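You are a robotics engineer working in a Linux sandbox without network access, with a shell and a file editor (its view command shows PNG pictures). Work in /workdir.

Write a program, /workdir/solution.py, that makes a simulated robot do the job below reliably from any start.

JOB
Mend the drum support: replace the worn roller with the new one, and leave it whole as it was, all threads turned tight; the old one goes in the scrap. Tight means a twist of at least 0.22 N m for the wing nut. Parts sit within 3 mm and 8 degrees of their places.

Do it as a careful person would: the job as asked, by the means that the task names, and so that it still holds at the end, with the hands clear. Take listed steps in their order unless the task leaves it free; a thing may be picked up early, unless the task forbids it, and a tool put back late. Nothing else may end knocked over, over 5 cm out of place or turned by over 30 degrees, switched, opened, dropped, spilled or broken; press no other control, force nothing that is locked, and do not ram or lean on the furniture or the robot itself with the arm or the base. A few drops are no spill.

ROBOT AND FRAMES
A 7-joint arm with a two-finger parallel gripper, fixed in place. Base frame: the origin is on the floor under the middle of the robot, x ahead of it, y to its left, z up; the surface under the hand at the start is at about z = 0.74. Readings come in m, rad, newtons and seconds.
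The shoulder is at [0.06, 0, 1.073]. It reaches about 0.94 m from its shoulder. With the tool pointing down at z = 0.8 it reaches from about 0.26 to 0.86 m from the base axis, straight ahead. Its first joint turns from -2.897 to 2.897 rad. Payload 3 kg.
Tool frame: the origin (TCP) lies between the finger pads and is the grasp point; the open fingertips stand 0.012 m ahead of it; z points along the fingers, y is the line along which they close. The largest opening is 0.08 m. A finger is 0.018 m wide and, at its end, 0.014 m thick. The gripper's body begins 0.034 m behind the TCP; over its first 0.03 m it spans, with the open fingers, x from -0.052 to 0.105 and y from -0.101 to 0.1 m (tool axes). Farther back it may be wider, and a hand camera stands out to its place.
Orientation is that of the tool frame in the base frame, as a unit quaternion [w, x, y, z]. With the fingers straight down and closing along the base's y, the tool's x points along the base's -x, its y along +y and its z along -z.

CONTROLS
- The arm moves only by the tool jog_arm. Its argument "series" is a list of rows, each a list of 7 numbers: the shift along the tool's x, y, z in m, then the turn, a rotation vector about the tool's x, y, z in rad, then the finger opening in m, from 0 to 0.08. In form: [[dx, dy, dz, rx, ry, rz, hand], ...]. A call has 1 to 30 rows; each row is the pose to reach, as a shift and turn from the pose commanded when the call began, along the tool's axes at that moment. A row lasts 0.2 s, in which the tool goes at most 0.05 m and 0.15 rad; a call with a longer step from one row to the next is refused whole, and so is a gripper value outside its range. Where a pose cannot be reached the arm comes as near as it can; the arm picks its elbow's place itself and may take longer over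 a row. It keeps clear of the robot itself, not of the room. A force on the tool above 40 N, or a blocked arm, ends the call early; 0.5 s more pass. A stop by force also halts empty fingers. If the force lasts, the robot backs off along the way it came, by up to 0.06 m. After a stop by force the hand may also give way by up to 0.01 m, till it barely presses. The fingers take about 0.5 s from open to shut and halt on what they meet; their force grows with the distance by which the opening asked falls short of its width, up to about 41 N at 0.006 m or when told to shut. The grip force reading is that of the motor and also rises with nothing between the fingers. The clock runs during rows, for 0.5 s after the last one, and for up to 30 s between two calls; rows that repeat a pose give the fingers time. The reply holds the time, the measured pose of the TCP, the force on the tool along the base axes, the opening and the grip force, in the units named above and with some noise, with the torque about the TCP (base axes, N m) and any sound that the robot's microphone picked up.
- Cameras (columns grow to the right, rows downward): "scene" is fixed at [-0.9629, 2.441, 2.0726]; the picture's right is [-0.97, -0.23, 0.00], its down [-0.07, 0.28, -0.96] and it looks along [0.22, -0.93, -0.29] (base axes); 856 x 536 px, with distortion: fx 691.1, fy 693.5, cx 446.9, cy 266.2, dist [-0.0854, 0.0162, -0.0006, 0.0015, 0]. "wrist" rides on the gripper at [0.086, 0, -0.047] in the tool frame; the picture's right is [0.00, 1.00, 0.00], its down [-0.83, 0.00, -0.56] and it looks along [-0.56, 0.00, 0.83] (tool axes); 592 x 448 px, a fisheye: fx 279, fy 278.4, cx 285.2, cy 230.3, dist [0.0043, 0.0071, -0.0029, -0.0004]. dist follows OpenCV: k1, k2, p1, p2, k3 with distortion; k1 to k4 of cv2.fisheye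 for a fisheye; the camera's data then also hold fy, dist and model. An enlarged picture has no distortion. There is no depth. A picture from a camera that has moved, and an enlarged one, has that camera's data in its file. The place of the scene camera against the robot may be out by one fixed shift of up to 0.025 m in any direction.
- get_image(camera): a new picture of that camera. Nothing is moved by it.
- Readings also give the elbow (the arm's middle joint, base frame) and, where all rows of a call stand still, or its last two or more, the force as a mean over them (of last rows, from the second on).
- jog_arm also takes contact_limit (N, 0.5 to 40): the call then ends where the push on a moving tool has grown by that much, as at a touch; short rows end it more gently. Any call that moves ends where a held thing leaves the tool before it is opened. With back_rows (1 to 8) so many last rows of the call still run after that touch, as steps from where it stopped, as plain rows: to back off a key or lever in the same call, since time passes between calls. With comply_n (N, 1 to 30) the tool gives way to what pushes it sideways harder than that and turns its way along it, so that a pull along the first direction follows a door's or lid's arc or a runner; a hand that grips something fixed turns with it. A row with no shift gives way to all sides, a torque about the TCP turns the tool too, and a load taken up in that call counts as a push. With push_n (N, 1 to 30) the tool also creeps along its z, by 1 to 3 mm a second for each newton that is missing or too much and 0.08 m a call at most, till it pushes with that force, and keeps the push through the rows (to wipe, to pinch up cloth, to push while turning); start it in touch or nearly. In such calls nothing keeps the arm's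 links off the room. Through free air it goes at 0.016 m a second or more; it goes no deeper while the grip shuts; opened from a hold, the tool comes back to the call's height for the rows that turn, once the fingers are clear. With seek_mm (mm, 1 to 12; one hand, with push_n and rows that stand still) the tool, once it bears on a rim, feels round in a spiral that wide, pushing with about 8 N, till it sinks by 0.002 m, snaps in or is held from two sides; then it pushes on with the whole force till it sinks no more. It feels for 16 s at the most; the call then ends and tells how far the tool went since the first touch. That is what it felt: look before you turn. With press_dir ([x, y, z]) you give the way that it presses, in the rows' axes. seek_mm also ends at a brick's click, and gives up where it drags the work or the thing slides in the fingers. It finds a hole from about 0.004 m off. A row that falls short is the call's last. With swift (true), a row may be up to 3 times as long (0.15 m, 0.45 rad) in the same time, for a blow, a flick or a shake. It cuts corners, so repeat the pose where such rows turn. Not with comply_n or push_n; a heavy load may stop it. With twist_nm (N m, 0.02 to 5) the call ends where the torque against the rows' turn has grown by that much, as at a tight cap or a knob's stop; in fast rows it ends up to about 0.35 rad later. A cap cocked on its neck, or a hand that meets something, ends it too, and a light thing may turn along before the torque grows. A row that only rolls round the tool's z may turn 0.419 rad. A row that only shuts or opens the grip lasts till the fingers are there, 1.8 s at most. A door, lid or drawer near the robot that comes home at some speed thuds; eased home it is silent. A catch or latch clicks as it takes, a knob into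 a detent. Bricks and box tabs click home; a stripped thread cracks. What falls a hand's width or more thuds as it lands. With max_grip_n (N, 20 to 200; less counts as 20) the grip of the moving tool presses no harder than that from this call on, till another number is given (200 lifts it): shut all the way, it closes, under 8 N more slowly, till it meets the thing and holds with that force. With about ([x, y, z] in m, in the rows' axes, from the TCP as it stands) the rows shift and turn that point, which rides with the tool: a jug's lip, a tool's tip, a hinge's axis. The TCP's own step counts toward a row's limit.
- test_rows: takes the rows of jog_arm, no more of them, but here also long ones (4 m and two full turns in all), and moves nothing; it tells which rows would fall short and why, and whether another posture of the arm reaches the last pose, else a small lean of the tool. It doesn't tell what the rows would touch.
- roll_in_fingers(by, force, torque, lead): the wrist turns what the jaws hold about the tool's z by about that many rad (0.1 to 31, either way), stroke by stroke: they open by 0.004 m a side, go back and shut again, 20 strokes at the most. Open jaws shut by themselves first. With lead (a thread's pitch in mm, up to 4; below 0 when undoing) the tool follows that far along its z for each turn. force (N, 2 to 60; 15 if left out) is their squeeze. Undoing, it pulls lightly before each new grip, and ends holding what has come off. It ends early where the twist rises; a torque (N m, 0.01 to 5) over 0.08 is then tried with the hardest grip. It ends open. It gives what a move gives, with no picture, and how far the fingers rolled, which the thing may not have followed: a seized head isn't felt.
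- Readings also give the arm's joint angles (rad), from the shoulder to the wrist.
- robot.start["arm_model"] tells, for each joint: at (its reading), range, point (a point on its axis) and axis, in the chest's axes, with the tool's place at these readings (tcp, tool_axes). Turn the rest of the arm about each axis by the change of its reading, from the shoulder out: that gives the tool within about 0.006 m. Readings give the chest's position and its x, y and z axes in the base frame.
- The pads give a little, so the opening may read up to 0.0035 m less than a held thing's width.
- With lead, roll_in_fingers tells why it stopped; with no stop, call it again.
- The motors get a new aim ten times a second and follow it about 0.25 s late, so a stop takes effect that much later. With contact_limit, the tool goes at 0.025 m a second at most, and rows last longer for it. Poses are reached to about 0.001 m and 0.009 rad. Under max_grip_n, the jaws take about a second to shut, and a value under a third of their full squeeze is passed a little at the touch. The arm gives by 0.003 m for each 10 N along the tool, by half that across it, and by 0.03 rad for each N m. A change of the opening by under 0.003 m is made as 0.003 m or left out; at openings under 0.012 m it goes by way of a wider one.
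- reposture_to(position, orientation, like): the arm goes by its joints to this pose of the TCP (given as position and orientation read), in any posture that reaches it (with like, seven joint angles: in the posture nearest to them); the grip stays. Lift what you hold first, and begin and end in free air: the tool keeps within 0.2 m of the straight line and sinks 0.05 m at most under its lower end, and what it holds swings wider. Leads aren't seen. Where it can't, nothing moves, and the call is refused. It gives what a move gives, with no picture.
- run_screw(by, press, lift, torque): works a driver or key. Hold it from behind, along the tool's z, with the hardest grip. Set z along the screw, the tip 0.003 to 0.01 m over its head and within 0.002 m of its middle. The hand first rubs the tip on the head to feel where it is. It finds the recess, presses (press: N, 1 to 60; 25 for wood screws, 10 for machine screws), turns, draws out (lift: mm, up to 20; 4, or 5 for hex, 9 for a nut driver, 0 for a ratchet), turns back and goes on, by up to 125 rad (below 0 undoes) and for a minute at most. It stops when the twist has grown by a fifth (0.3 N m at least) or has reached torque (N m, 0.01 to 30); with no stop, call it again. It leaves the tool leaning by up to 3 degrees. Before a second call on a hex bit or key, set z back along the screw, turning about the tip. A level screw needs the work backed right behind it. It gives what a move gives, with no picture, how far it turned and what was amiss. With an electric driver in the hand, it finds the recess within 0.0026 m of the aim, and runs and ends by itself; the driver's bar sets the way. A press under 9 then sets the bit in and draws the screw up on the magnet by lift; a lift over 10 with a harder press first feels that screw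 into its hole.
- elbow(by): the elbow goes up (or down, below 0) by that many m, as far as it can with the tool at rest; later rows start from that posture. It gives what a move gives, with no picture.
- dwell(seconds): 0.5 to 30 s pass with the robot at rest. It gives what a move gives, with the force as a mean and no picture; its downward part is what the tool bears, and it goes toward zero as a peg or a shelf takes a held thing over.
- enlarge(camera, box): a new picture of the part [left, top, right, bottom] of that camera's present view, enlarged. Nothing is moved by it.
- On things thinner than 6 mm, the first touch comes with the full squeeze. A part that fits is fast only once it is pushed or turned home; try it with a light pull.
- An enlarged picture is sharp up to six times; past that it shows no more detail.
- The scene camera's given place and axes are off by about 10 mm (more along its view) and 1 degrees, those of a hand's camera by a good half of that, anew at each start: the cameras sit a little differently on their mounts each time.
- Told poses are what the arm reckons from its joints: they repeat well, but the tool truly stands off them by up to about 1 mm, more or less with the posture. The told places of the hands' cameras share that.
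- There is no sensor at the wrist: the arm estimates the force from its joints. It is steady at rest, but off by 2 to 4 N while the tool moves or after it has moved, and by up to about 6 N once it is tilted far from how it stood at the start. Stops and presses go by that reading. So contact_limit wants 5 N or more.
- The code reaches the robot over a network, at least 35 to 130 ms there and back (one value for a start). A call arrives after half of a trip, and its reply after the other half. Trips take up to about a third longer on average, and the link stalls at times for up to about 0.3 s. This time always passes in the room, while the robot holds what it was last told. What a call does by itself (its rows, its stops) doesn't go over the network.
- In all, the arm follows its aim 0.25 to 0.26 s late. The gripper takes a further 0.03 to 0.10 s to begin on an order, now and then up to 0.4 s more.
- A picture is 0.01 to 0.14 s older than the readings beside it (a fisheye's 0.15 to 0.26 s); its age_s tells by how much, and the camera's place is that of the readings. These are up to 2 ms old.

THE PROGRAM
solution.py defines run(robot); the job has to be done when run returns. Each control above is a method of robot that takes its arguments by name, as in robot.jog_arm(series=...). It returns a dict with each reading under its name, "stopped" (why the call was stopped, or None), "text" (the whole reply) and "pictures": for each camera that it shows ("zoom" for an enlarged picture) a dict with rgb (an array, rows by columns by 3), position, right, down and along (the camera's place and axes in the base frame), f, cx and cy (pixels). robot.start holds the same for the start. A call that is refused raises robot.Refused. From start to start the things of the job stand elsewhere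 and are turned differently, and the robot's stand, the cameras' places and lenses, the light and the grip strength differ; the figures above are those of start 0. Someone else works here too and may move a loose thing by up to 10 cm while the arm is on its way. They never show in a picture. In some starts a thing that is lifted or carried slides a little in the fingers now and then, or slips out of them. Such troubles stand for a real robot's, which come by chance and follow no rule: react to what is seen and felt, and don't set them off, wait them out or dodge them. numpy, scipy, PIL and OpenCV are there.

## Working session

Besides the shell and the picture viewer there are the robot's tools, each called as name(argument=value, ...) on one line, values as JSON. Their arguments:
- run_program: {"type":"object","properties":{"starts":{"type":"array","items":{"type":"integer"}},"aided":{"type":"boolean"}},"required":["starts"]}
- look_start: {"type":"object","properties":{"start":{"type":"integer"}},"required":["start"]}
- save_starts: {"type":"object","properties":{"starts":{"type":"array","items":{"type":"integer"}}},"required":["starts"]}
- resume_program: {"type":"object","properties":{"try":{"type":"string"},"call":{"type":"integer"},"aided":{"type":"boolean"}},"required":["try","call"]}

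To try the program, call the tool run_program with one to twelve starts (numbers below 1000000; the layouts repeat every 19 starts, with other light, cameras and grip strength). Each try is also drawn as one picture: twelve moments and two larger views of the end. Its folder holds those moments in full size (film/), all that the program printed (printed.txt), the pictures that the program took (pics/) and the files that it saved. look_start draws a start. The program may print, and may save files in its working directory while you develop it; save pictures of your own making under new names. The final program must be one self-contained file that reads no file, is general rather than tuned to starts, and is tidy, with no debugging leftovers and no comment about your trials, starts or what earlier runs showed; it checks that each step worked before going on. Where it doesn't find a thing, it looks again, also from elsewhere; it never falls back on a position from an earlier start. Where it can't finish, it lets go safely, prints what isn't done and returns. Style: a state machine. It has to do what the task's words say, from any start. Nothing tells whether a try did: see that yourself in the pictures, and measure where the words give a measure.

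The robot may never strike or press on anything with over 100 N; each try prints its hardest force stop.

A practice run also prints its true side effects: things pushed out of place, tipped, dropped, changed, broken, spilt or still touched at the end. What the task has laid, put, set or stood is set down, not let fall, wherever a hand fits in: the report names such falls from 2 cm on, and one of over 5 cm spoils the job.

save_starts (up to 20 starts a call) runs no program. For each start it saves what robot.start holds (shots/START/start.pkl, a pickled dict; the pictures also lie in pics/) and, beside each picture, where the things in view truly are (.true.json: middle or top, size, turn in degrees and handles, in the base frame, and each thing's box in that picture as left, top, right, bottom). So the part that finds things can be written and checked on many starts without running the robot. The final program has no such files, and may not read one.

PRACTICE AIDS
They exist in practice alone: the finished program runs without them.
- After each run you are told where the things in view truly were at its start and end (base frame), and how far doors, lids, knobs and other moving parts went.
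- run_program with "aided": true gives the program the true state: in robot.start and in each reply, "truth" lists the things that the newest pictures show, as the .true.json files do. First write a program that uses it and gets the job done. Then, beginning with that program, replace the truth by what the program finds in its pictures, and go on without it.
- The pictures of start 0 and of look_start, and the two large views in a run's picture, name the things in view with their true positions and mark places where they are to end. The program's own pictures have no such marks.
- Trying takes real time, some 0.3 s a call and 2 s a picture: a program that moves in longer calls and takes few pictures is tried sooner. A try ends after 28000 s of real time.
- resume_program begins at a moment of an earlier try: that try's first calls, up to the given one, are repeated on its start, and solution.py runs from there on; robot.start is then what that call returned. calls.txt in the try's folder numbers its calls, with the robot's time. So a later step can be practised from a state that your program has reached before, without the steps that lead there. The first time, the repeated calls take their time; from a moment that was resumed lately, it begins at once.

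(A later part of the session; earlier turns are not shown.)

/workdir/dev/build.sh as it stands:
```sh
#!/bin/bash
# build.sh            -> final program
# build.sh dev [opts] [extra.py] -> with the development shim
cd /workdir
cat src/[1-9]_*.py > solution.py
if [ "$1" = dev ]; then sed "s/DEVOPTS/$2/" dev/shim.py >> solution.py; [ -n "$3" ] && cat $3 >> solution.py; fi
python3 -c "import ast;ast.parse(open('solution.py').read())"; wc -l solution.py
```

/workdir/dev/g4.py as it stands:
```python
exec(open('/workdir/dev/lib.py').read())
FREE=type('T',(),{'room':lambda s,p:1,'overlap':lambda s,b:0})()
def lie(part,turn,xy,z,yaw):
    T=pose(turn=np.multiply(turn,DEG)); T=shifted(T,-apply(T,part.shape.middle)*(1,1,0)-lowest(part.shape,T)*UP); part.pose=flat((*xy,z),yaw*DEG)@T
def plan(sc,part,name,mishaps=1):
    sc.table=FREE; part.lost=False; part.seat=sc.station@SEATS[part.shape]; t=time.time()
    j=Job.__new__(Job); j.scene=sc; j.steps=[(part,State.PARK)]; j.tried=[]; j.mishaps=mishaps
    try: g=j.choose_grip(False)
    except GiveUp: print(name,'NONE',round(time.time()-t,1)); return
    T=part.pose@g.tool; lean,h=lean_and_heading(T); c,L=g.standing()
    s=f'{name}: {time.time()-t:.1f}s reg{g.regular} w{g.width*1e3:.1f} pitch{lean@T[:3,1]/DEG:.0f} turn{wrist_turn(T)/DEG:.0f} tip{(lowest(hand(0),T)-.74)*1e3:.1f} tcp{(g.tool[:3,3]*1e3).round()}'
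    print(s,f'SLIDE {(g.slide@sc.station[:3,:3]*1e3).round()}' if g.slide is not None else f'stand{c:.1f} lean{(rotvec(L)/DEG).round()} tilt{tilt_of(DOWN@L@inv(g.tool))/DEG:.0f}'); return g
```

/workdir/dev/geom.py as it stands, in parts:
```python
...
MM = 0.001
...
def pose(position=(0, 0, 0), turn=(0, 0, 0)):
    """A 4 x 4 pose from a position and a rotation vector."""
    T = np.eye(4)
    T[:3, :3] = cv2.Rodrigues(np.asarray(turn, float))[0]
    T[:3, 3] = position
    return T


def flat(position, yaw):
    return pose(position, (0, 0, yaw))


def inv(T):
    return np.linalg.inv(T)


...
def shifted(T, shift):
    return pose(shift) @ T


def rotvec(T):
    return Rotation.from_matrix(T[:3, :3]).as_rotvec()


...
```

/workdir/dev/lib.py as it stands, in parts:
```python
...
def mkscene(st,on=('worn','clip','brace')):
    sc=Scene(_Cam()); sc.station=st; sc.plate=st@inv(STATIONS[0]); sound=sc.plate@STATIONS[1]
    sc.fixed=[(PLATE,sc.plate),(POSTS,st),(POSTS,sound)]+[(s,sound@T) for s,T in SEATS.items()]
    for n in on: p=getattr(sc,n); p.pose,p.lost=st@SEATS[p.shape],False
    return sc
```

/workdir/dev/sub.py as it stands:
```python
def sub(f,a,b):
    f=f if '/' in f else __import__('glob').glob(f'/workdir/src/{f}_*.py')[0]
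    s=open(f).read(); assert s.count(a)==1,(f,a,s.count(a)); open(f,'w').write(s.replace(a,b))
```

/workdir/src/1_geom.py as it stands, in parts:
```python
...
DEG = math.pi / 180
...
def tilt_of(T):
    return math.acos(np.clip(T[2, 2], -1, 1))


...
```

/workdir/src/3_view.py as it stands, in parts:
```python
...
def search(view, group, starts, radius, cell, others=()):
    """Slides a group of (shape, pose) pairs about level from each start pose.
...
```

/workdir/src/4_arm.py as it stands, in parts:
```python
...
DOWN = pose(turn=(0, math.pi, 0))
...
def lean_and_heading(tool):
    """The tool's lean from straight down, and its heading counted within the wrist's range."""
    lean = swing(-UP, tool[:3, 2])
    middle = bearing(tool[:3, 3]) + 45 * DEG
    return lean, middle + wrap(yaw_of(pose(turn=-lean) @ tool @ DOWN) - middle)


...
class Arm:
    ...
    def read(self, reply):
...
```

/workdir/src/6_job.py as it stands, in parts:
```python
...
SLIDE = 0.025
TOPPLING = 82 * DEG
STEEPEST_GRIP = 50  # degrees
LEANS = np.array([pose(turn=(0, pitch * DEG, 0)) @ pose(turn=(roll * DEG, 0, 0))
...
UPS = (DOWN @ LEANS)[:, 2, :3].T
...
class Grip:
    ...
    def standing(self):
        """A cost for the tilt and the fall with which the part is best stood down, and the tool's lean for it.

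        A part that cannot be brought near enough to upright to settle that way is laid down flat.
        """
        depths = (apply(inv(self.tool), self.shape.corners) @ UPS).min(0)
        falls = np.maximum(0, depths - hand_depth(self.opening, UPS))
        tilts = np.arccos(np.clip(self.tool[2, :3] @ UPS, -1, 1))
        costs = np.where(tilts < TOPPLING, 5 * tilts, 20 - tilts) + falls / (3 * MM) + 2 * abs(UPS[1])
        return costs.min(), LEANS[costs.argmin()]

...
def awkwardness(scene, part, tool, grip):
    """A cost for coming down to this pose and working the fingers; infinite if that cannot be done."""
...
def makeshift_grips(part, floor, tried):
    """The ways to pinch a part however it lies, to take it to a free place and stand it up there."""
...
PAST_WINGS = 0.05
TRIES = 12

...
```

```bash
cd /workdir; cat > dev/nutstat.py <<'E'
import glob,re,sys
for d in sorted(sum((glob.glob(f'runs/{p}_*') for p in sys.argv[1:]),[])):
    try: L=open(d+'/trace.txt').read().split('\n')
    except: continue
    st='';cur=None;last=None
    for l in L:
        m=re.match(r'([a-z_]+_\w+) call (\d+).*p\[(.*?)\] gap(\S+)',l)
        if m:
            st=m.group(1)
            if st=='release_wing' and cur: cur+=f' rel z{m.group(3).split()[2]} gap{m.group(4)} @{m.group(2)}'
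            if st.startswith(('pick','next')) and cur: print(d[5:],cur,'->',last); cur=None
        m=re.search(r'held (\S+) False pitch (\S+) level (\S+) gap (\S+)',l)
        if m and 'wing' in st and m.group(1)!='0': cur='w%s p%s l%s g%s'%m.groups()
        m=re.search(r'grip \[(.*?)\] \[(.*?)\] wing nut.*? tilt(\S+).*ttilt(\S+)',l)
        if m and cur: cur+=f' seen tilt{m.group(3)}/{m.group(4)}'
        m=re.search(r'confirm \S+ wing nut.*? tilt(\S+)',l)
        if m: last=m.group(1)
E
python3 dev/nutstat.py 02[6-8] 035 | sort -k2,3
```

```text
027_start72 w0.0104 p-10 l85 g0.0092 seen tilt46.6/46 rel z0.7705 gap0.0089 @183 -> 94.4
028_start71 w0.0104 p-20 l74 g0.0092 seen tilt43.1/42 rel z0.7698 gap0.0092 @791 -> 53.3
035_start91 w0.0104 p-20 l74 g0.0094 seen tilt33.7/32 rel z0.769 gap0.0094 @592 -> 91.5
035_start94 w0.0104 p0 l93 g0.0083 seen tilt43.8/0 rel z0.7695 gap0.0089 @774 -> 0.3
035_start91 w0.0104 p20 l-73 g0.0091 seen tilt44.5/45 rel z0.7661 gap0.009 @554 -> 92.7
027_start51 w0.0105 p-10 l88 g0.0091 seen tilt47.9/46 rel z0.7721 gap0.0091 @214 -> 92.5
027_start66 w0.0105 p-10 l88 g0.0087 seen tilt47.2/44 rel z0.7707 gap0.0087 @189 -> 93.1
035_start93 w0.0105 p-10 l84 g0.0088 seen tilt35.0/34 rel z0.7696 gap0.0088 @176 -> 0.3
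035_start97 w0.0105 p-10 l84 g0.0089 seen tilt36.6/35 rel z0.7706 gap0.0089 @918 -> 94.3
027_start72 w0.0105 p-20 l75 g0.0092 seen tilt41.2/40 rel z0.7708 gap0.0089 @556 -> 53.6
035_start92 w0.0105 p-20 l76 g0.009 seen tilt33.8/0 rel z0.7697 gap0.009 @510 -> 0.5
035_start95 w0.0105 p-20 l75 g0.0086 seen tilt30.7/30 rel z0.772 gap0.0082 @287 -> 0.3
035_start96 w0.0105 p-20 l76 g0.0086 seen tilt30.6/30 rel z0.7722 gap0.0086 @571 -> 0.5
035_start97 w0.0105 p-20 l75 g0.0085 seen tilt34.4/27 rel z0.772 gap0.0085 @351 -> 0.2
035_start97 w0.0105 p-20 l76 g0.0092 seen tilt32.9/32 rel z0.7693 gap0.0092 @187 -> 93.5
035_start98 w0.0105 p-20 l74 g0.009 seen tilt31.1/30 rel z0.7692 gap0.009 @700 -> 0.3
035_start98 w0.0105 p-20 l75 g0.009 seen tilt33.8/32 rel z0.7691 gap0.009 @760 -> 93.1
027_start68 w0.0106 p0 l89 g0.0084 seen tilt50.1/48 rel z0.7728 gap0.0084 @438 -> 94.2
035_start95 w0.0111 p0 l97 g0.009 seen tilt51.2/45 rel z0.7671 gap0.009 @179 -> 94.2
027_start62 w0.0122 p-10 l-10 g0.0108 seen tilt1.3/0 rel z0.7621 gap0.0108 @420 -> 0.2
027_start72 w0.0125 p35 l-19 g0.0111 seen tilt1.4/1 rel z0.7584 gap0.0111 @602 -> 0.4
026_start51 w0.0137 p-20 l119 g0.0125 seen tilt66.1/66 rel z0.7564 gap0.0126 @181 -> 92.9
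028_start71 w0.0137 p0 l53 g0.0125 -> 93.2
028_start71 w0.0137 p0 l53 g0.0125 seen tilt1.8/2 rel z0.7549 gap0.0125 @822 -> 0.2
035_start94 w0.0139 p20 l-73 g0.0121 seen tilt50.5/0 rel z0.7552 gap0.0121 @686 -> 92.0
035_start97 w0.0139 p35 l-58 g0.0126 seen tilt44.6/45 rel z0.7542 gap0.0126 @268 -> 94.9
027_start51 w0.0139 p50 l-42 g0.0125 seen tilt37.0/37 rel z0.7535 gap0.0125 @251 -> 91.9
035_start98 w0.023 p20 l-172 g0.009 seen tilt76.1/63 rel z0.7611 gap0.009 @662 -> 92.8
027_start68 w0.0337 p-10 l86 g0.0322 seen tilt49.0/48 rel z0.7565 gap0.0319 @479 -> 94.3
035_start95 w0.0337 p-10 l86 g0.0324 seen tilt49.5/49 rel z0.7568 gap0.0324 @248 -> 94.2
035_start97 w0.0337 p-10 l84 g0.0322 seen tilt49.6/49 rel z0.7566 gap0.0322 @877 -> 93.2
035_start97 w0.0337 p-10 l85 g0.0322 seen tilt49.5/49 rel z0.7567 gap0.0322 @226 -> 92.9
035_start98 w0.0337 p-10 l84 g0.0325 seen tilt49.9/50 rel z0.7565 gap0.0325 @797 -> 92.5
027_start51 w0.0337 p0 l93 g0.0322 seen tilt55.1/55 rel z0.7566 gap0.0322 @291 -> 91.6
027_start51 w0.0356 p-20 l112 g0.0348 seen tilt58.5/58 rel z0.7669 gap0.0348 @178 -> 96.0
035_start91 w0.0356 p-20 l71 g0.0346 seen tilt19.3/20 rel z0.7585 gap0.0347 @632 -> 0.5
026_start68 w0.0356 p0 l0 g0.0351 seen tilt0.8/0 rel z0.7651 gap0.0351 @182 -> 0.3
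027_start51 w0.0356 p0 l0 g0.035 seen tilt0.8/1 rel z0.7677 gap0.035 @648 -> 0.2
027_start51 w0.0356 p0 l0 g0.036 seen tilt0.8/0 rel z0.7525 gap0.036 @589 -> 0.2
027_start62 w0.0356 p0 l0 g0.0348 seen tilt1.3/0 rel z0.7705 gap0.0348 @479 -> 0.3
027_start66 w0.0356 p0 l0 g0.0361 seen tilt0.0/1 rel z0.7526 gap0.0361 @509 -> 0.3
027_start68 w0.0356 p0 l0 g0.0348 seen tilt0.9/0 rel z0.7713 gap0.0348 @564 -> 0.3
027_start68 w0.0356 p0 l0 g0.0351 seen tilt0.0/0 rel z0.765 gap0.0351 @186 -> 0.3
027_start72 w0.0356 p0 l0 g0.0359 seen tilt0.4/0 seen tilt0.6/0 seen tilt1.7/0 rel z0.766 gap0.0352 @498 -> 0.1
027_start74 w0.0356 p0 l0 g0.0351 seen tilt1.0/0 rel z0.7647 gap0.0351 @444 -> 0.1
035_start91 w0.0356 p0 l0 g0.0348 seen tilt1.2/0 rel z0.7705 gap0.0348 @473 -> 0.2
035_start92 w0.0356 p0 l0 g0.0349 seen tilt0.8/0 rel z0.7715 gap0.0349 @434 -> 0.2
035_start92 w0.0356 p0 l0 g0.0349 seen tilt1.2/0 rel z0.771 gap0.0349 @560 -> 0.2
035_start93 w0.0356 p0 l0 g0.0348 seen tilt0.8/0 rel z0.7704 gap0.0348 @548 -> 0.2
035_start93 w0.0356 p0 l0 g0.0348 seen tilt0.8/0 rel z0.7711 gap0.0348 @607 -> 0.1
035_start95 w0.0356 p0 l0 g0.0347 seen tilt1.3/1 rel z0.7713 gap0.0347 @709 -> 0.3
035_start96 w0.0356 p0 l0 g0.0351 seen tilt0.8/0 rel z0.7651 gap0.0351 @494 -> 0.4
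027_start66 w0.0357 p-20 l73 g0.0346 seen tilt19.4/19 rel z0.7607 gap0.0346 @226 -> 0.5
027_start72 w0.0357 p-20 l74 g0.0348 seen tilt19.0/19 rel z0.7601 gap0.0348 @222 -> 0.4
026_start51 w0.0364 p-20 l73 g0.0349 seen tilt21.3/21 rel z0.7651 gap0.0349 @219 -> 0.3
027_start51 w0.0364 p-20 l72 g0.035 seen tilt21.7/22 -> 0.3
027_start68 w0.0364 p-20 l74 g0.0348 seen tilt21.8/22 rel z0.7606 gap0.0348 @515 -> 0.3
035_start95 w0.0364 p-20 l74 g0.0347 -> 94.5
035_start97 w0.0364 p-20 l74 g0.0348 seen tilt21.8/22 rel z0.7603 gap0.0348 @955 -> 0.3
035_start98 w0.0364 p-20 l73 g0.0347 seen tilt22.2/22 rel z0.7606 gap0.0347 @839 -> 0.4
035_start97 w0.0365 p35 l-60 g0.0348 seen tilt32.6/33 rel z0.7639 gap0.0348 @308 -> 93.8
```

```bash
cd /workdir; cat > dev/g6.py <<'E'
exec(open('/workdir/dev/g4.py').read())
st=flat((0.61,-.03,.74),0)
for yaw in range(0,360,45):
    sc=mkscene(st,('worn','clip','brace')); p=sc.nut
    lie(p,(0,94,0),(0.47,-.05),.74,yaw); g=plan(sc,p,f'nut{yaw}')
    if yaw: continue
    L=sorted(makeshift_grips(p,.74,[]),key=lambda o:o[0])
    seen=set()
    for c,T,g,_ in L:
        k=round(g.width*1000)
        if k in seen: continue
        seen.add(k); s,le=g.standing(); lean,h=lean_and_heading(T)
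        print(f'  c{c:.2f} stand{s:.2f} awk{awkwardness(sc,p,T,g):.1f} w{g.width*1e3:.1f} open{g.opening*1e3:.0f} pitch{lean@T[:3,1]/DEG:.0f} head{h/DEG-yaw:.0f} tcp{(g.tool[:3,3]*1e3).round()} lean{(rotvec(le)/DEG).round()} tilt{tilt_of(DOWN@le@inv(g.tool))/DEG:.0f}')
        if len(seen)>7: break
E
python3 dev/g6.py
```

```text
nut0: 3.1s regFalse w35.6 pitch35 turn7 tip0.8 tcp[-10.   0.  21.] stand2.6 lean[  0. -29.   0.] tilt30
  c2.21 stand1.66 awkinf w35.6 open44 pitch-20 head180 tcp[-9.  0. 15.] lean[ 0. 55.  0.] tilt19
  c3.12 stand1.87 awkinf w36.6 open45 pitch-20 head190 tcp[-9.  0. 18.] lean[ 0. 55.  0.] tilt21
  c4.41 stand1.76 awkinf w34.9 open44 pitch50 head-0 tcp[-9. -0. 11.] lean[  0. -24.   0.] tilt20
  c4.69 stand3.78 awk0.0 w10.1 open18 pitch-10 head140 tcp[ -9. -16.  20.] lean[17. 55. -9.] tilt39
  c5.22 stand3.26 awk0.6 w14.0 open22 pitch50 head-0 tcp[-12.   0.   2.] lean[ 0. -7.  0.] tilt37
  c5.59 stand4.23 awk0.0 w33.7 open42 pitch-10 head140 tcp[-8.  2. 15.] lean[ 0. 55.  0.] tilt48
  c6.62 stand4.37 awk0.0 w33.4 open42 pitch-10 head140 tcp[-12.   6.  10.] lean[ 0. 52.  0.] tilt50
  c6.64 stand4.48 awk0.3 w11.0 open19 pitch-10 head130 tcp[ -8. -14.  17.] lean[17. 53. -8.] tilt47
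nut45: 2.1s regFalse w35.6 pitch35 turn51 tip0.8 tcp[-10.   0.  18.] stand2.7 lean[  0. -28.   0.] tilt31
nut90: 1.8s regFalse w35.6 pitch-20 turn-84 tip0.8 tcp[-9.  0. 15.] stand1.7 lean[ 0. 55.  0.] tilt19
nut135: 1.8s regFalse w35.6 pitch-20 turn-38 tip0.8 tcp[-9.  0. 15.] stand1.7 lean[ 0. 55.  0.] tilt19
nut180: 1.9s regFalse w35.6 pitch-10 turn7 tip0.8 tcp[-8.  0. 13.] stand2.5 lean[ 0. 55.  0.] tilt29
nut225: 2.0s regFalse w35.6 pitch-20 turn52 tip0.8 tcp[-9.  0. 15.] stand1.7 lean[ 0. 55.  0.] tilt19
nut270: 2.0s regFalse w35.6 pitch-20 turn98 tip0.8 tcp[-9.  0. 15.] stand1.7 lean[ 0. 55.  0.] tilt19
nut315: 2.0s regFalse w35.6 pitch-20 turn142 tip0.8 tcp[-9.  0. 15.] stand1.7 lean[ 0. 55.  0.] tilt19
```

```bash
cd /workdir; python3 - <<'E'
exec(open('dev/sub.py').read())
sub('6','''        costs = np.where(tilts < TOPPLING, 5 * tilts, 20 - tilts) + falls / (3 * MM) + 2 * abs(UPS[1])
''','''        costs = np.where(tilts < TOPPLING, 5 * tilts, 20 - tilts) + np.interp(tilts, UNSTEADY, (0, 3))
        costs += falls / (3 * MM) + 2 * abs(UPS[1])
''')
sub('6','TOPPLING = 82 * DEG\n','UNSTEADY = (24 * DEG, 36 * DEG)\nTOPPLING = 82 * DEG\n')
sub('6','TRIES = 12','TRIES = 16')
E
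cat > dev/g7.py <<'E'
exec(open('/workdir/dev/g4.py').read())
st=flat((0.61,-.03,.74),0); rng=np.random.default_rng(0)
for yaw in range(0,360,30):
    sc=mkscene(st,('worn','clip','brace')); p=sc.nut
    lie(p,(0,94,0),(0.47,-.05),.74,yaw); p.pose=shifted(p.pose@pose(turn=rng.normal(0,1.5*DEG,3)),rng.normal(0,.0004,3)); g=plan(sc,p,f'nut{yaw}')
p=sc.brace
for turn in ((89,0,0),(180,0,0)):
  for yaw in (0,60): lie(p,turn,(0.47,-.15),.74,yaw); plan(sc,p,f'brace{turn}')
p=sc.new; lie(p,(90,0,0),(0.47,.05),.74,30); plan(sc,p,'roller'); p.lost=True
p=sc.clip; lie(p,(0,-90,0),(0.47,.05),.74,30); plan(sc,p,'clip')
E
python3 dev/g7.py
```

```text
nut0: 3.2s regFalse w35.7 pitch35 turn7 tip0.9 tcp[-10.   0.  24.] stand3.7 lean[  0. -31.   0.] tilt28
nut30: 2.2s regFalse w35.7 pitch35 turn34 tip0.8 tcp[-11.  -0.  23.] stand4.2 lean[  0. -31.   0.] tilt29
nut60: 2.1s regFalse w36.6 pitch-20 turn-100 tip0.8 tcp[-9. -1. 15.] stand1.9 lean[ 0. 55.  0.] tilt21
nut90: 1.8s regFalse w35.6 pitch-20 turn-84 tip0.8 tcp[-9. -0. 15.] stand1.8 lean[ 0. 55.  0.] tilt21
nut120: 1.7s regFalse w35.7 pitch-20 turn-55 tip0.9 tcp[-9. -0. 15.] stand1.7 lean[ 0. 55.  0.] tilt19
nut150: 1.7s regFalse w36.6 pitch-20 turn-32 tip0.9 tcp[-9. -0. 18.] stand1.8 lean[ 0. 55.  0.] tilt21
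nut180: 1.8s regFalse w35.7 pitch-10 turn8 tip1.4 tcp[-8.  0. 13.] stand3.7 lean[ 0. 55.  0.] tilt29
nut210: 1.8s regFalse w35.6 pitch-20 turn35 tip1.4 tcp[-9.  0. 15.] stand1.8 lean[ 0. 55.  0.] tilt20
nut240: 1.9s regFalse w35.6 pitch-20 turn65 tip0.8 tcp[-9.  0. 15.] stand1.8 lean[ 0. 55.  0.] tilt21
nut270: 1.7s regFalse w35.6 pitch-20 turn99 tip0.8 tcp[-10.   0.  15.] stand1.7 lean[ 0. 55.  0.] tilt20
nut300: 2.4s regFalse w36.6 pitch-20 turn118 tip0.8 tcp[-9.  0. 18.] stand1.7 lean[ 0. 55.  0.] tilt20
nut330: 1.8s regFalse w35.7 pitch-20 turn155 tip0.8 tcp[-10.   0.  18.] stand1.8 lean[ 0. 55.  0.] tilt21
brace(89, 0, 0): 1.9s regFalse w9.4 pitch-0 turn20 tip8.5 tcp[0. 7. 5.] stand9.8 lean[18.  0.  0.] tilt71
brace(89, 0, 0): 2.1s regFalse w9.4 pitch0 turn80 tip8.5 tcp[0. 7. 5.] stand9.8 lean[18.  0.  0.] tilt71
brace(180, 0, 0): 1.1s regFalse w26.0 pitch50 turn18 tip4.6 tcp[ 39.   0. -10.] stand9.7 lean[  0. -53.   0.] tilt77
brace(180, 0, 0): 1.2s regFalse w26.0 pitch50 turn-95 tip0.8 tcp[-39.   0.  -6.] stand9.6 lean[  0. -54.   0.] tilt76
roller: 4.6s regFalse w58.2 pitch-20 turn114 tip13.0 tcp[ 0. -2. 16.] stand1.3 lean[ 0. 55.  0.] tilt15
clip: 2.0s regFalse w37.3 pitch-20 turn34 tip0.8 tcp[ 2. -1. 11.] stand1.6 lean[ 0. 54.  0.] tilt19
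```

```bash
cd /workdir; cat dev/inj_flip.py | cut -c1-200; dev/build.sh dev "save=1,seed=5,flip=1,until=6,drops=dict(wing=1)" dev/inj_flip.py
```

```text
def INJECT(job,R,wrapm):
    rng=np.random.default_rng(int(abs(R.start['position'][0])*1e4)+OPT.get('seed',0)); count={}; flag=[False]; N=OPT.get('drops',{})
    def before(tool):
        key=(job.part.name,job.goal)
        if job.grip.regular and count.get(key,0)<N.get(job.part.name.split()[0],0): flag[0]=key
    wrapm(job,'carry',before=before,after=lambda r,t:flag.__setitem__(0,False))
    real=R.__getattr__('jog_arm')
    def jog(**kw):
        rows=kw['series']
        if flag[0] and math.hypot(*rows[-1][:2])>.06:
            count[flag[0]]=count.get(flag[0],0)+1; flag[0]=False; job.tried=[]; job.mishaps=0
            k=int(rng.integers(1,len(rows)-1)); rows=[r[:6]+[min(.08,job.arm.gap+.012) if i>=k else 0] for i,r in enumerate(rows[:k+2])]
            real(series=rows); rep=real(series=[[0]*7]); _log('INJECTED DROP at',rep['position']); return dict(rep,stopped='the held thing left the tool')
        return real(**kw)
    R.jog_arm=jog
    chk=job.check; flips=[OPT.get('flip',0)]; sg=job.see_grip; fake=[False]
    def check():
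        fake[0]=False; n=len(job.steps); part=job.part; goal=job.goal; steps=list(job.steps); s=chk()
        if part is job.scene.brace and tilt_of(part.pose)>2.6 and flips[0]>0: flips[0]=0; job.tried=[]; _log('INJECTED UPSIDE at [0, 0, 0]')
        if part is job.scene.brace and goal is State.PARK and s is State.NEXT_STEP and flips[0]>0:
            job.steps=steps; job.tried=[]; job.mishaps=0; m=BRACE.middle
            part.pose=part.pose@pose(m,(math.pi,0,0))@pose(-m); _log('INJECTED FLIP at [0, 0, 0]'); fake[0]=True; return State.PICK
        return s
    job.check=check; job.see_grip=lambda:None if fake[0] else sg()
    ma=job.scene.matches; job.scene.matches=lambda *a,**k:[] if fake[0] else ma(*a,**k)
    if OPT.get('until'):
        ns=job.next_step; job.next_step=lambda:State.FINISH if len(job.steps)<=OPT['until'] else ns()
1878 solution.py
```

run_program(starts=[79,71,91,95,97,98,99,87], aided=true)

```text
start 79: the program ran to its end; ended at 673 s after 392 calls; force stops 0; side effects: none; picture: runs/036_start79/film.png
truly, at the start (base frame, m): roller middle [0.41, 0.594, 0.764], turned -45.0 degrees; shaft brace middle [0.428, 0.612, 0.795], turned -45.0 degrees; roller middle [0.675, 0.437, 0.752], turned -168.0 degrees; shaft brace middle [0.541, 0.499, 0.795], turned -45.0 degrees; triangle clip middle [0.412, 0.596, 0.78], turned -45.0 degrees; wing nut middle [0.41, 0.594, 0.805], turned -45.0 degrees; triangle clip middle [0.525, 0.483, 0.78], turned -45.0 degrees; wing nut middle [0.523, 0.481, 0.805], turned -45.0 degrees; worn roller middle [0.523, 0.481, 0.764], turned -45.0 degrees; scrap top [0.269, 0.735, 0.744], turned -45.0 degrees
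truly, at the end (base frame, m): roller middle [0.41, 0.594, 0.764], turned -45.0 degrees; shaft brace middle [0.428, 0.612, 0.795], turned -45.0 degrees; roller middle [0.675, 0.437, 0.752], turned -168.0 degrees; shaft brace middle [0.472, 0.327, 0.745], turned -99.0 degrees; triangle clip middle [0.412, 0.596, 0.78], turned -45.0 degrees; wing nut middle [0.41, 0.594, 0.805], turned -45.0 degrees; triangle clip middle [0.363, 0.46, 0.744], turned -64.0 degrees; wing nut middle [0.425, 0.374, 0.752], turned -98.0 degrees; worn roller middle [0.523, 0.481, 0.764], turned -45.0 degrees; scrap top [0.269, 0.735, 0.744], turned -45.0 degrees; scrap tray middle [0.269, 0.735, 0.754], turned -45.0 degrees; leaflet middle [0.614, 0.78, 0.873], turned -54.0 degrees
wing nut: it has slipped out of the fingers
brace: the fingers have not closed on it properly
The new roller is fitted and made fast; the worn one is in the scrap tray.
calls 392 pics 74 t 672.8

start 71: the program ran to its end; ended at 561 s after 331 calls; force stops 0; side effects: none; picture: runs/036_start71/film.png
truly, at the start (base frame, m): roller middle [0.516, 0.559, 0.764], turned -45.0 degrees; shaft brace middle [0.534, 0.576, 0.795], turned -45.0 degrees; roller middle [0.374, 0.444, 0.752], turned -37.0 degrees; shaft brace middle [0.647, 0.463, 0.795], turned -45.0 degrees; triangle clip middle [0.518, 0.561, 0.78], turned -45.0 degrees; wing nut middle [0.516, 0.559, 0.805], turned -45.0 degrees; triangle clip middle [0.631, 0.447, 0.78], turned -45.0 degrees; wing nut middle [0.629, 0.446, 0.805], turned -45.0 degrees; worn roller middle [0.629, 0.446, 0.764], turned -45.0 degrees; scrap top [0.375, 0.7, 0.744], turned -45.0 degrees
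truly, at the end (base frame, m): roller middle [0.516, 0.559, 0.764], turned -45.0 degrees; shaft brace middle [0.534, 0.576, 0.795], turned -45.0 degrees; roller middle [0.374, 0.444, 0.752], turned -37.0 degrees; shaft brace middle [0.521, 0.287, 0.745], turned 169.0 degrees; triangle clip middle [0.518, 0.561, 0.78], turned -45.0 degrees; wing nut middle [0.516, 0.559, 0.805], turned -45.0 degrees; triangle clip middle [0.449, 0.365, 0.744], turned -17.0 degrees; wing nut middle [0.57, 0.397, 0.752], turned -2.0 degrees; worn roller middle [0.629, 0.446, 0.764], turned -45.0 degrees; scrap top [0.375, 0.7, 0.744], turned -45.0 degrees; scrap tray middle [0.375, 0.7, 0.754], turned -45.0 degrees
wing nut: it has slipped out of the fingers
The new roller is fitted and made fast; the worn one is in the scrap tray.
calls 331 pics 59 t 561.2

start 91: the program ran to its end; ended at 795 s after 428 calls; force stops 0; side effects: none; picture: runs/036_start91/film.png
truly, at the start (base frame, m): roller middle [0.551, 0.594, 0.764], turned -45.0 degrees; shaft brace middle [0.569, 0.612, 0.795], turned -45.0 degrees; roller middle [0.496, 0.414, 0.752], turned -56.0 degrees; shaft brace middle [0.682, 0.499, 0.795], turned -45.0 degrees; triangle clip middle [0.553, 0.596, 0.78], turned -45.0 degrees; wing nut middle [0.551, 0.594, 0.805], turned -45.0 degrees; triangle clip middle [0.666, 0.483, 0.78], turned -45.0 degrees; wing nut middle [0.665, 0.481, 0.805], turned -45.0 degrees; worn roller middle [0.665, 0.481, 0.764], turned -45.0 degrees; scrap top [0.41, 0.735, 0.744], turned -45.0 degrees
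truly, at the end (base frame, m): roller middle [0.551, 0.594, 0.764], turned -45.0 degrees; shaft brace middle [0.569, 0.612, 0.795], turned -45.0 degrees; roller middle [0.496, 0.414, 0.752], turned -56.0 degrees; shaft brace middle [0.635, 0.288, 0.745], turned -16.0 degrees; triangle clip middle [0.553, 0.596, 0.78], turned -45.0 degrees; wing nut middle [0.551, 0.594, 0.805], turned -45.0 degrees; triangle clip middle [0.544, 0.3, 0.744], turned -29.0 degrees; wing nut middle [0.62, 0.396, 0.752], turned 6.0 degrees; worn roller middle [0.665, 0.481, 0.764], turned -45.0 degrees; scrap top [0.41, 0.735, 0.744], turned -45.0 degrees
wing nut: it has slipped out of the fingers
brace: the fingers have not closed on it properly
The new roller is fitted and made fast; the worn one is in the scrap tray.
calls 428 pics 85 t 795.0

start 95: the program ran to its end; ended at 542 s after 321 calls; force stops 0; side effects: none; picture: runs/036_start95/film.png
truly, at the start (base frame, m): roller middle [0.66, 0.08, 0.764], turned -90.0 degrees; shaft brace middle [0.685, 0.08, 0.795], turned -90.0 degrees; roller middle [0.525, -0.098, 0.752], turned -125.0 degrees; shaft brace middle [0.685, -0.08, 0.795], turned -90.0 degrees; triangle clip middle [0.663, 0.08, 0.78], turned -90.0 degrees; wing nut middle [0.66, 0.08, 0.805], turned -90.0 degrees; triangle clip middle [0.663, -0.08, 0.78], turned -90.0 degrees; wing nut middle [0.66, -0.08, 0.805], turned -90.0 degrees; worn roller middle [0.66, -0.08, 0.764], turned -90.0 degrees; scrap top [0.66, 0.28, 0.744], turned -90.0 degrees
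truly, at the end (base frame, m): roller middle [0.66, 0.08, 0.764], turned -90.0 degrees; shaft brace middle [0.685, 0.08, 0.795], turned -90.0 degrees; roller middle [0.525, -0.098, 0.752], turned -125.0 degrees; shaft brace middle [0.442, 0.013, 0.745], turned 177.0 degrees; triangle clip middle [0.663, 0.08, 0.78], turned -90.0 degrees; wing nut middle [0.66, 0.08, 0.805], turned -90.0 degrees; triangle clip middle [0.519, -0.2, 0.744], turned -83.0 degrees; wing nut middle [0.535, -0.017, 0.752], turned -20.0 degrees; worn roller middle [0.66, -0.08, 0.764], turned -90.0 degrees; scrap top [0.66, 0.28, 0.744], turned -90.0 degrees
wing nut: it has slipped out of the fingers
The new roller is fitted and made fast; the worn one is in the scrap tray.
calls 321 pics 56 t 541.9

start 97: the program ran to its end; ended at 613 s after 346 calls; force stops 0; side effects: none; picture: runs/036_start97/film.png
truly, at the start (base frame, m): roller middle [0.61, 0.13, 0.764], turned -90.0 degrees; shaft brace middle [0.635, 0.13, 0.795], turned -90.0 degrees; roller middle [0.713, -0.167, 0.752], turned -21.0 degrees; shaft brace middle [0.635, -0.03, 0.795], turned -90.0 degrees; triangle clip middle [0.613, 0.13, 0.78], turned -90.0 degrees; wing nut middle [0.61, 0.13, 0.805], turned -90.0 degrees; triangle clip middle [0.613, -0.03, 0.78], turned -90.0 degrees; wing nut middle [0.61, -0.03, 0.805], turned -90.0 degrees; worn roller middle [0.61, -0.03, 0.764], turned -90.0 degrees; scrap top [0.61, 0.33, 0.744], turned -90.0 degrees; scrap tray middle [0.61, 0.33, 0.754], turned -90.0 degrees
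truly, at the end (base frame, m): roller middle [0.61, 0.13, 0.764], turned -90.0 degrees; shaft brace middle [0.635, 0.13, 0.795], turned -90.0 degrees; roller middle [0.713, -0.167, 0.752], turned -21.0 degrees; shaft brace middle [0.407, -0.014, 0.745], turned -44.0 degrees; triangle clip middle [0.613, 0.13, 0.78], turned -90.0 degrees; wing nut middle [0.61, 0.13, 0.805], turned -90.0 degrees; triangle clip middle [0.449, -0.09, 0.744], turned -73.0 degrees; wing nut middle [0.511, -0.031, 0.752], turned -30.0 degrees; worn roller middle [0.61, -0.03, 0.764], turned -90.0 degrees; scrap top [0.61, 0.33, 0.744], turned -90.0 degrees
wing nut: it has slipped out of the fingers
The new roller is fitted and made fast; the worn one is in the scrap tray.
calls 346 pics 64 t 613.2

start 98: the program ran to its end; ended at 606 s after 370 calls; force stops 0; side effects: none; picture: runs/036_start98/film.png
truly, at the start (base frame, m): roller middle [0.41, 0.594, 0.764], turned -45.0 degrees; shaft brace middle [0.428, 0.612, 0.795], turned -45.0 degrees; roller middle [0.675, 0.437, 0.752], turned -168.0 degrees; shaft brace middle [0.541, 0.499, 0.795], turned -45.0 degrees; triangle clip middle [0.412, 0.596, 0.78], turned -45.0 degrees; wing nut middle [0.41, 0.594, 0.805], turned -45.0 degrees; triangle clip middle [0.525, 0.483, 0.78], turned -45.0 degrees; wing nut middle [0.523, 0.481, 0.805], turned -45.0 degrees; worn roller middle [0.523, 0.481, 0.764], turned -45.0 degrees; scrap top [0.269, 0.735, 0.744], turned -45.0 degrees
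truly, at the end (base frame, m): roller middle [0.41, 0.594, 0.764], turned -45.0 degrees; shaft brace middle [0.428, 0.612, 0.795], turned -45.0 degrees; roller middle [0.675, 0.437, 0.752], turned -168.0 degrees; shaft brace middle [0.497, 0.283, 0.745], turned -9.0 degrees; triangle clip middle [0.412, 0.596, 0.78], turned -45.0 degrees; wing nut middle [0.41, 0.594, 0.805], turned -45.0 degrees; triangle clip middle [0.363, 0.46, 0.744], turned -63.0 degrees; wing nut middle [0.404, 0.345, 0.752], turned -33.0 degrees; worn roller middle [0.523, 0.481, 0.764], turned -45.0 degrees; scrap top [0.269, 0.735, 0.744], turned -45.0 degrees; scrap tray middle [0.269, 0.735, 0.754], turned -45.0 degrees; leaflet middle [0.614, 0.779, 0.873], turned -54.0 degrees
wing nut: it has slipped out of the fingers
The new roller is fitted and made fast; the worn one is in the scrap tray.
calls 370 pics 65 t 606.3

start 99: the program ran to its end; ended at 567 s after 336 calls; force stops 0; side effects: none; picture: runs/036_start99/film.png
truly, at the start (base frame, m): roller middle [0.61, 0.03, 0.764], turned -90.0 degrees; shaft brace middle [0.635, 0.03, 0.795], turned -90.0 degrees; roller middle [0.73, -0.11, 0.752], turned -65.0 degrees; shaft brace middle [0.635, -0.13, 0.795], turned -90.0 degrees; triangle clip middle [0.613, 0.03, 0.78], turned -90.0 degrees; wing nut middle [0.61, 0.03, 0.805], turned -90.0 degrees; triangle clip middle [0.613, -0.13, 0.78], turned -90.0 degrees; wing nut middle [0.61, -0.13, 0.805], turned -90.0 degrees; worn roller middle [0.61, -0.13, 0.764], turned -90.0 degrees; scrap top [0.61, 0.23, 0.744], turned -90.0 degrees
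truly, at the end (base frame, m): roller middle [0.61, 0.03, 0.764], turned -90.0 degrees; shaft brace middle [0.635, 0.03, 0.795], turned -90.0 degrees; roller middle [0.73, -0.11, 0.752], turned -65.0 degrees; shaft brace middle [0.427, -0.124, 0.745], turned 122.0 degrees; triangle clip middle [0.613, 0.03, 0.78], turned -90.0 degrees; wing nut middle [0.61, 0.03, 0.805], turned -90.0 degrees; triangle clip middle [0.469, -0.21, 0.744], turned -87.0 degrees; wing nut middle [0.535, -0.12, 0.752], turned -65.0 degrees; worn roller middle [0.61, -0.13, 0.764], turned -90.0 degrees; scrap top [0.61, 0.23, 0.744], turned -90.0 degrees
wing nut: it has slipped out of the fingers
The new roller is fitted and made fast; the worn one is in the scrap tray.
calls 336 pics 59 t 566.5

start 87: the program ran to its end; ended at 573 s after 333 calls; force stops 0; side effects: none; picture: runs/036_start87/film.png
truly, at the start (base frame, m): roller middle [0.375, 0.629, 0.764], turned -45.0 degrees; shaft brace middle [0.392, 0.647, 0.795], turned -45.0 degrees; roller middle [0.591, 0.421, 0.752], turned 172.0 degrees; shaft brace middle [0.506, 0.534, 0.795], turned -45.0 degrees; triangle clip middle [0.377, 0.631, 0.78], turned -45.0 degrees; triangle clip middle [0.49, 0.518, 0.78], turned -45.0 degrees; wing nut middle [0.488, 0.516, 0.805], turned -45.0 degrees; worn roller middle [0.488, 0.516, 0.764], turned -45.0 degrees
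truly, at the end (base frame, m): roller middle [0.375, 0.629, 0.764], turned -45.0 degrees; shaft brace middle [0.392, 0.647, 0.795], turned -45.0 degrees; roller middle [0.591, 0.421, 0.752], turned 172.0 degrees; shaft brace middle [0.396, 0.376, 0.745], turned 91.0 degrees; triangle clip middle [0.377, 0.631, 0.78], turned -45.0 degrees; wing nut middle [0.375, 0.629, 0.805], turned -45.0 degrees; triangle clip middle [0.347, 0.475, 0.744], turned -61.0 degrees; wing nut middle [0.444, 0.46, 0.752], turned 14.0 degrees; worn roller middle [0.488, 0.516, 0.764], turned -45.0 degrees; scrap top [0.233, 0.771, 0.744], turned -45.0 degrees; leaflet middle [0.575, 0.745, 0.873], turned -39.0 degrees; scrap tray middle [0.233, 0.771, 0.754], turned -45.0 degrees
wing nut: it has slipped out of the fingers
The new roller is fitted and made fast; the worn one is in the scrap tray.
calls 333 pics 59 t 573.3
```

```bash
cd /workdir; python3 dev/nutstat.py 036; for s in 79 91; do python3 dev/sum.py 036_start$s brace; done; grep -c "UNTWIST" runs/036_*/trace.txt | tr '\n' ' '
```

```text
036_start79 w0.0105 p-20 l74 g0.009 seen tilt28.1/28 rel z0.7736 gap0.0088 @187 -> 0.3
036_start98 w0.0364 p-20 l74 g0.035 seen tilt21.5/22 rel z0.7593 gap0.035 @188 -> 0.1
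DROP brace call 225 z0] | 0.026 False p 0 l -180 gap 0.0255
  0.84 [0.502 0.3215 0.745] y-9 t0.6/0 e2.0
DROP brace call 249 z0] | 0.026 False p 50 l -130 gap 0.0255
  0.83 [0.4716 0.3285 0.7451] y171 t179.8/180 e1.4 after 1 max 0.34
DROP brace call 273 z0]
 the fingers have not closed on it properly @293
  0.79 [0.3975 0.2885 0.7452] y173 t179.5/180 e1.5 after 1 max 0.0 | 0.026 False p 50 l -130 gap 0.0255
  0.86 [0.4701 0.328 0.7445] y-9 t0.5/0 e1.9 after 1 max 0.41
DROP brace call 210 z0] | 0.026 False p 0 l -180 gap 0.0255
  0.83 [0.5651 0.3008 0.7451] y166 t0.6/0 e0.2
DROP brace call 234 z0] | 0.026 False p 50 l -130 gap 0.0255
  0.69 [0.6363 0.2927 0.7455] y73 t179.5/180 e0.5 after 1 max 0.0
DROP brace call 259 z0] | 0.026 False p 0 l -180 gap 0.0254
  0.67 [0.566 0.3011 0.7449] y166 t179.0/180 e0.1 after 1 max 0.49
 the fingers have not closed on it properly @329
  0.76 [0.4797 0.2798 0.7452] y-16 t179.6/180 e40.3 after 1 max 0.0 | 0.026 False p 50 l -130 gap 0.0255
  0.79 [0.6351 0.2878 0.745] y74 t0.6/0 e0.2 after 1 max 0.0
runs/036_start71/trace.txt:1 runs/036_start79/trace.txt:1 runs/036_start87/trace.txt:0 runs/036_start91/trace.txt:2 runs/036_start95/trace.txt:1 runs/036_start97/trace.txt:2 runs/036_start98/trace.txt:1 runs/036_start99/trace.txt:2 
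```

```bash
cd /workdir; dev/build.sh; awk 'length>120' solution.py; python3 - <<'E'
import ast,re,collections
s=open('solution.py').read(); t=ast.parse(s)
defs=set()
for n in ast.walk(t):
    if isinstance(n,(ast.FunctionDef,ast.ClassDef)): defs.add(n.name)
    elif isinstance(n,ast.Name) and isinstance(n.ctx,ast.Store): defs.add(n.id)
    elif isinstance(n,ast.Attribute) and isinstance(n.ctx,ast.Store): defs.add(n.attr)
    elif isinstance(n,ast.alias): defs.add((n.asname or n.name))
    elif isinstance(n,ast.arg): defs.add(n.arg)
used={n.id for n in ast.walk(t) if isinstance(n,ast.Name) and isinstance(n.ctx,ast.Load)}|{n.attr for n in ast.walk(t) if isinstance(n,ast.Attribute) and isinstance(n.ctx,ast.Load)}
print(sorted(defs-used))
for f in ast.walk(t):
    if isinstance(f,ast.FunctionDef):
        st={n.id for n in ast.walk(f) if isinstance(n,ast.Name) and isinstance(n.ctx,ast.Store)}|{a.arg for a in f.args.args}
        ld={n.id for n in ast.walk(f) if isinstance(n,ast.Name) and isinstance(n.ctx,ast.Load)}
        if st-ld-{'_','self'}: print(f.name,st-ld)
print(re.findall(r'open\(|pickle|truth|print\(.*',s))
E
cp solution.py dev/final2.py; rm -rf dev/src_v2; cp -r src dev/src_v2
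```

```text
1774 solution.py
['_', '__init__', 'check', 'finish', 'lift', 'measure', 'next_step', 'park', 'pick', 'release', 'review', 'scrap', 'snap', 'survey', 'tighten', 'unscrew']
tighten {'last'}
['print("The new roller is fitted and made fast; the worn one is in the scrap tray.")', 'print(f"{self.part.name}: {mishap}")', 'print(f"Could not withdraw: {trouble}")', 'print(f"Stopped, as {reason}. Not done: {\'; \'.join(left) or \'moving the hand clear\'}.")']
```

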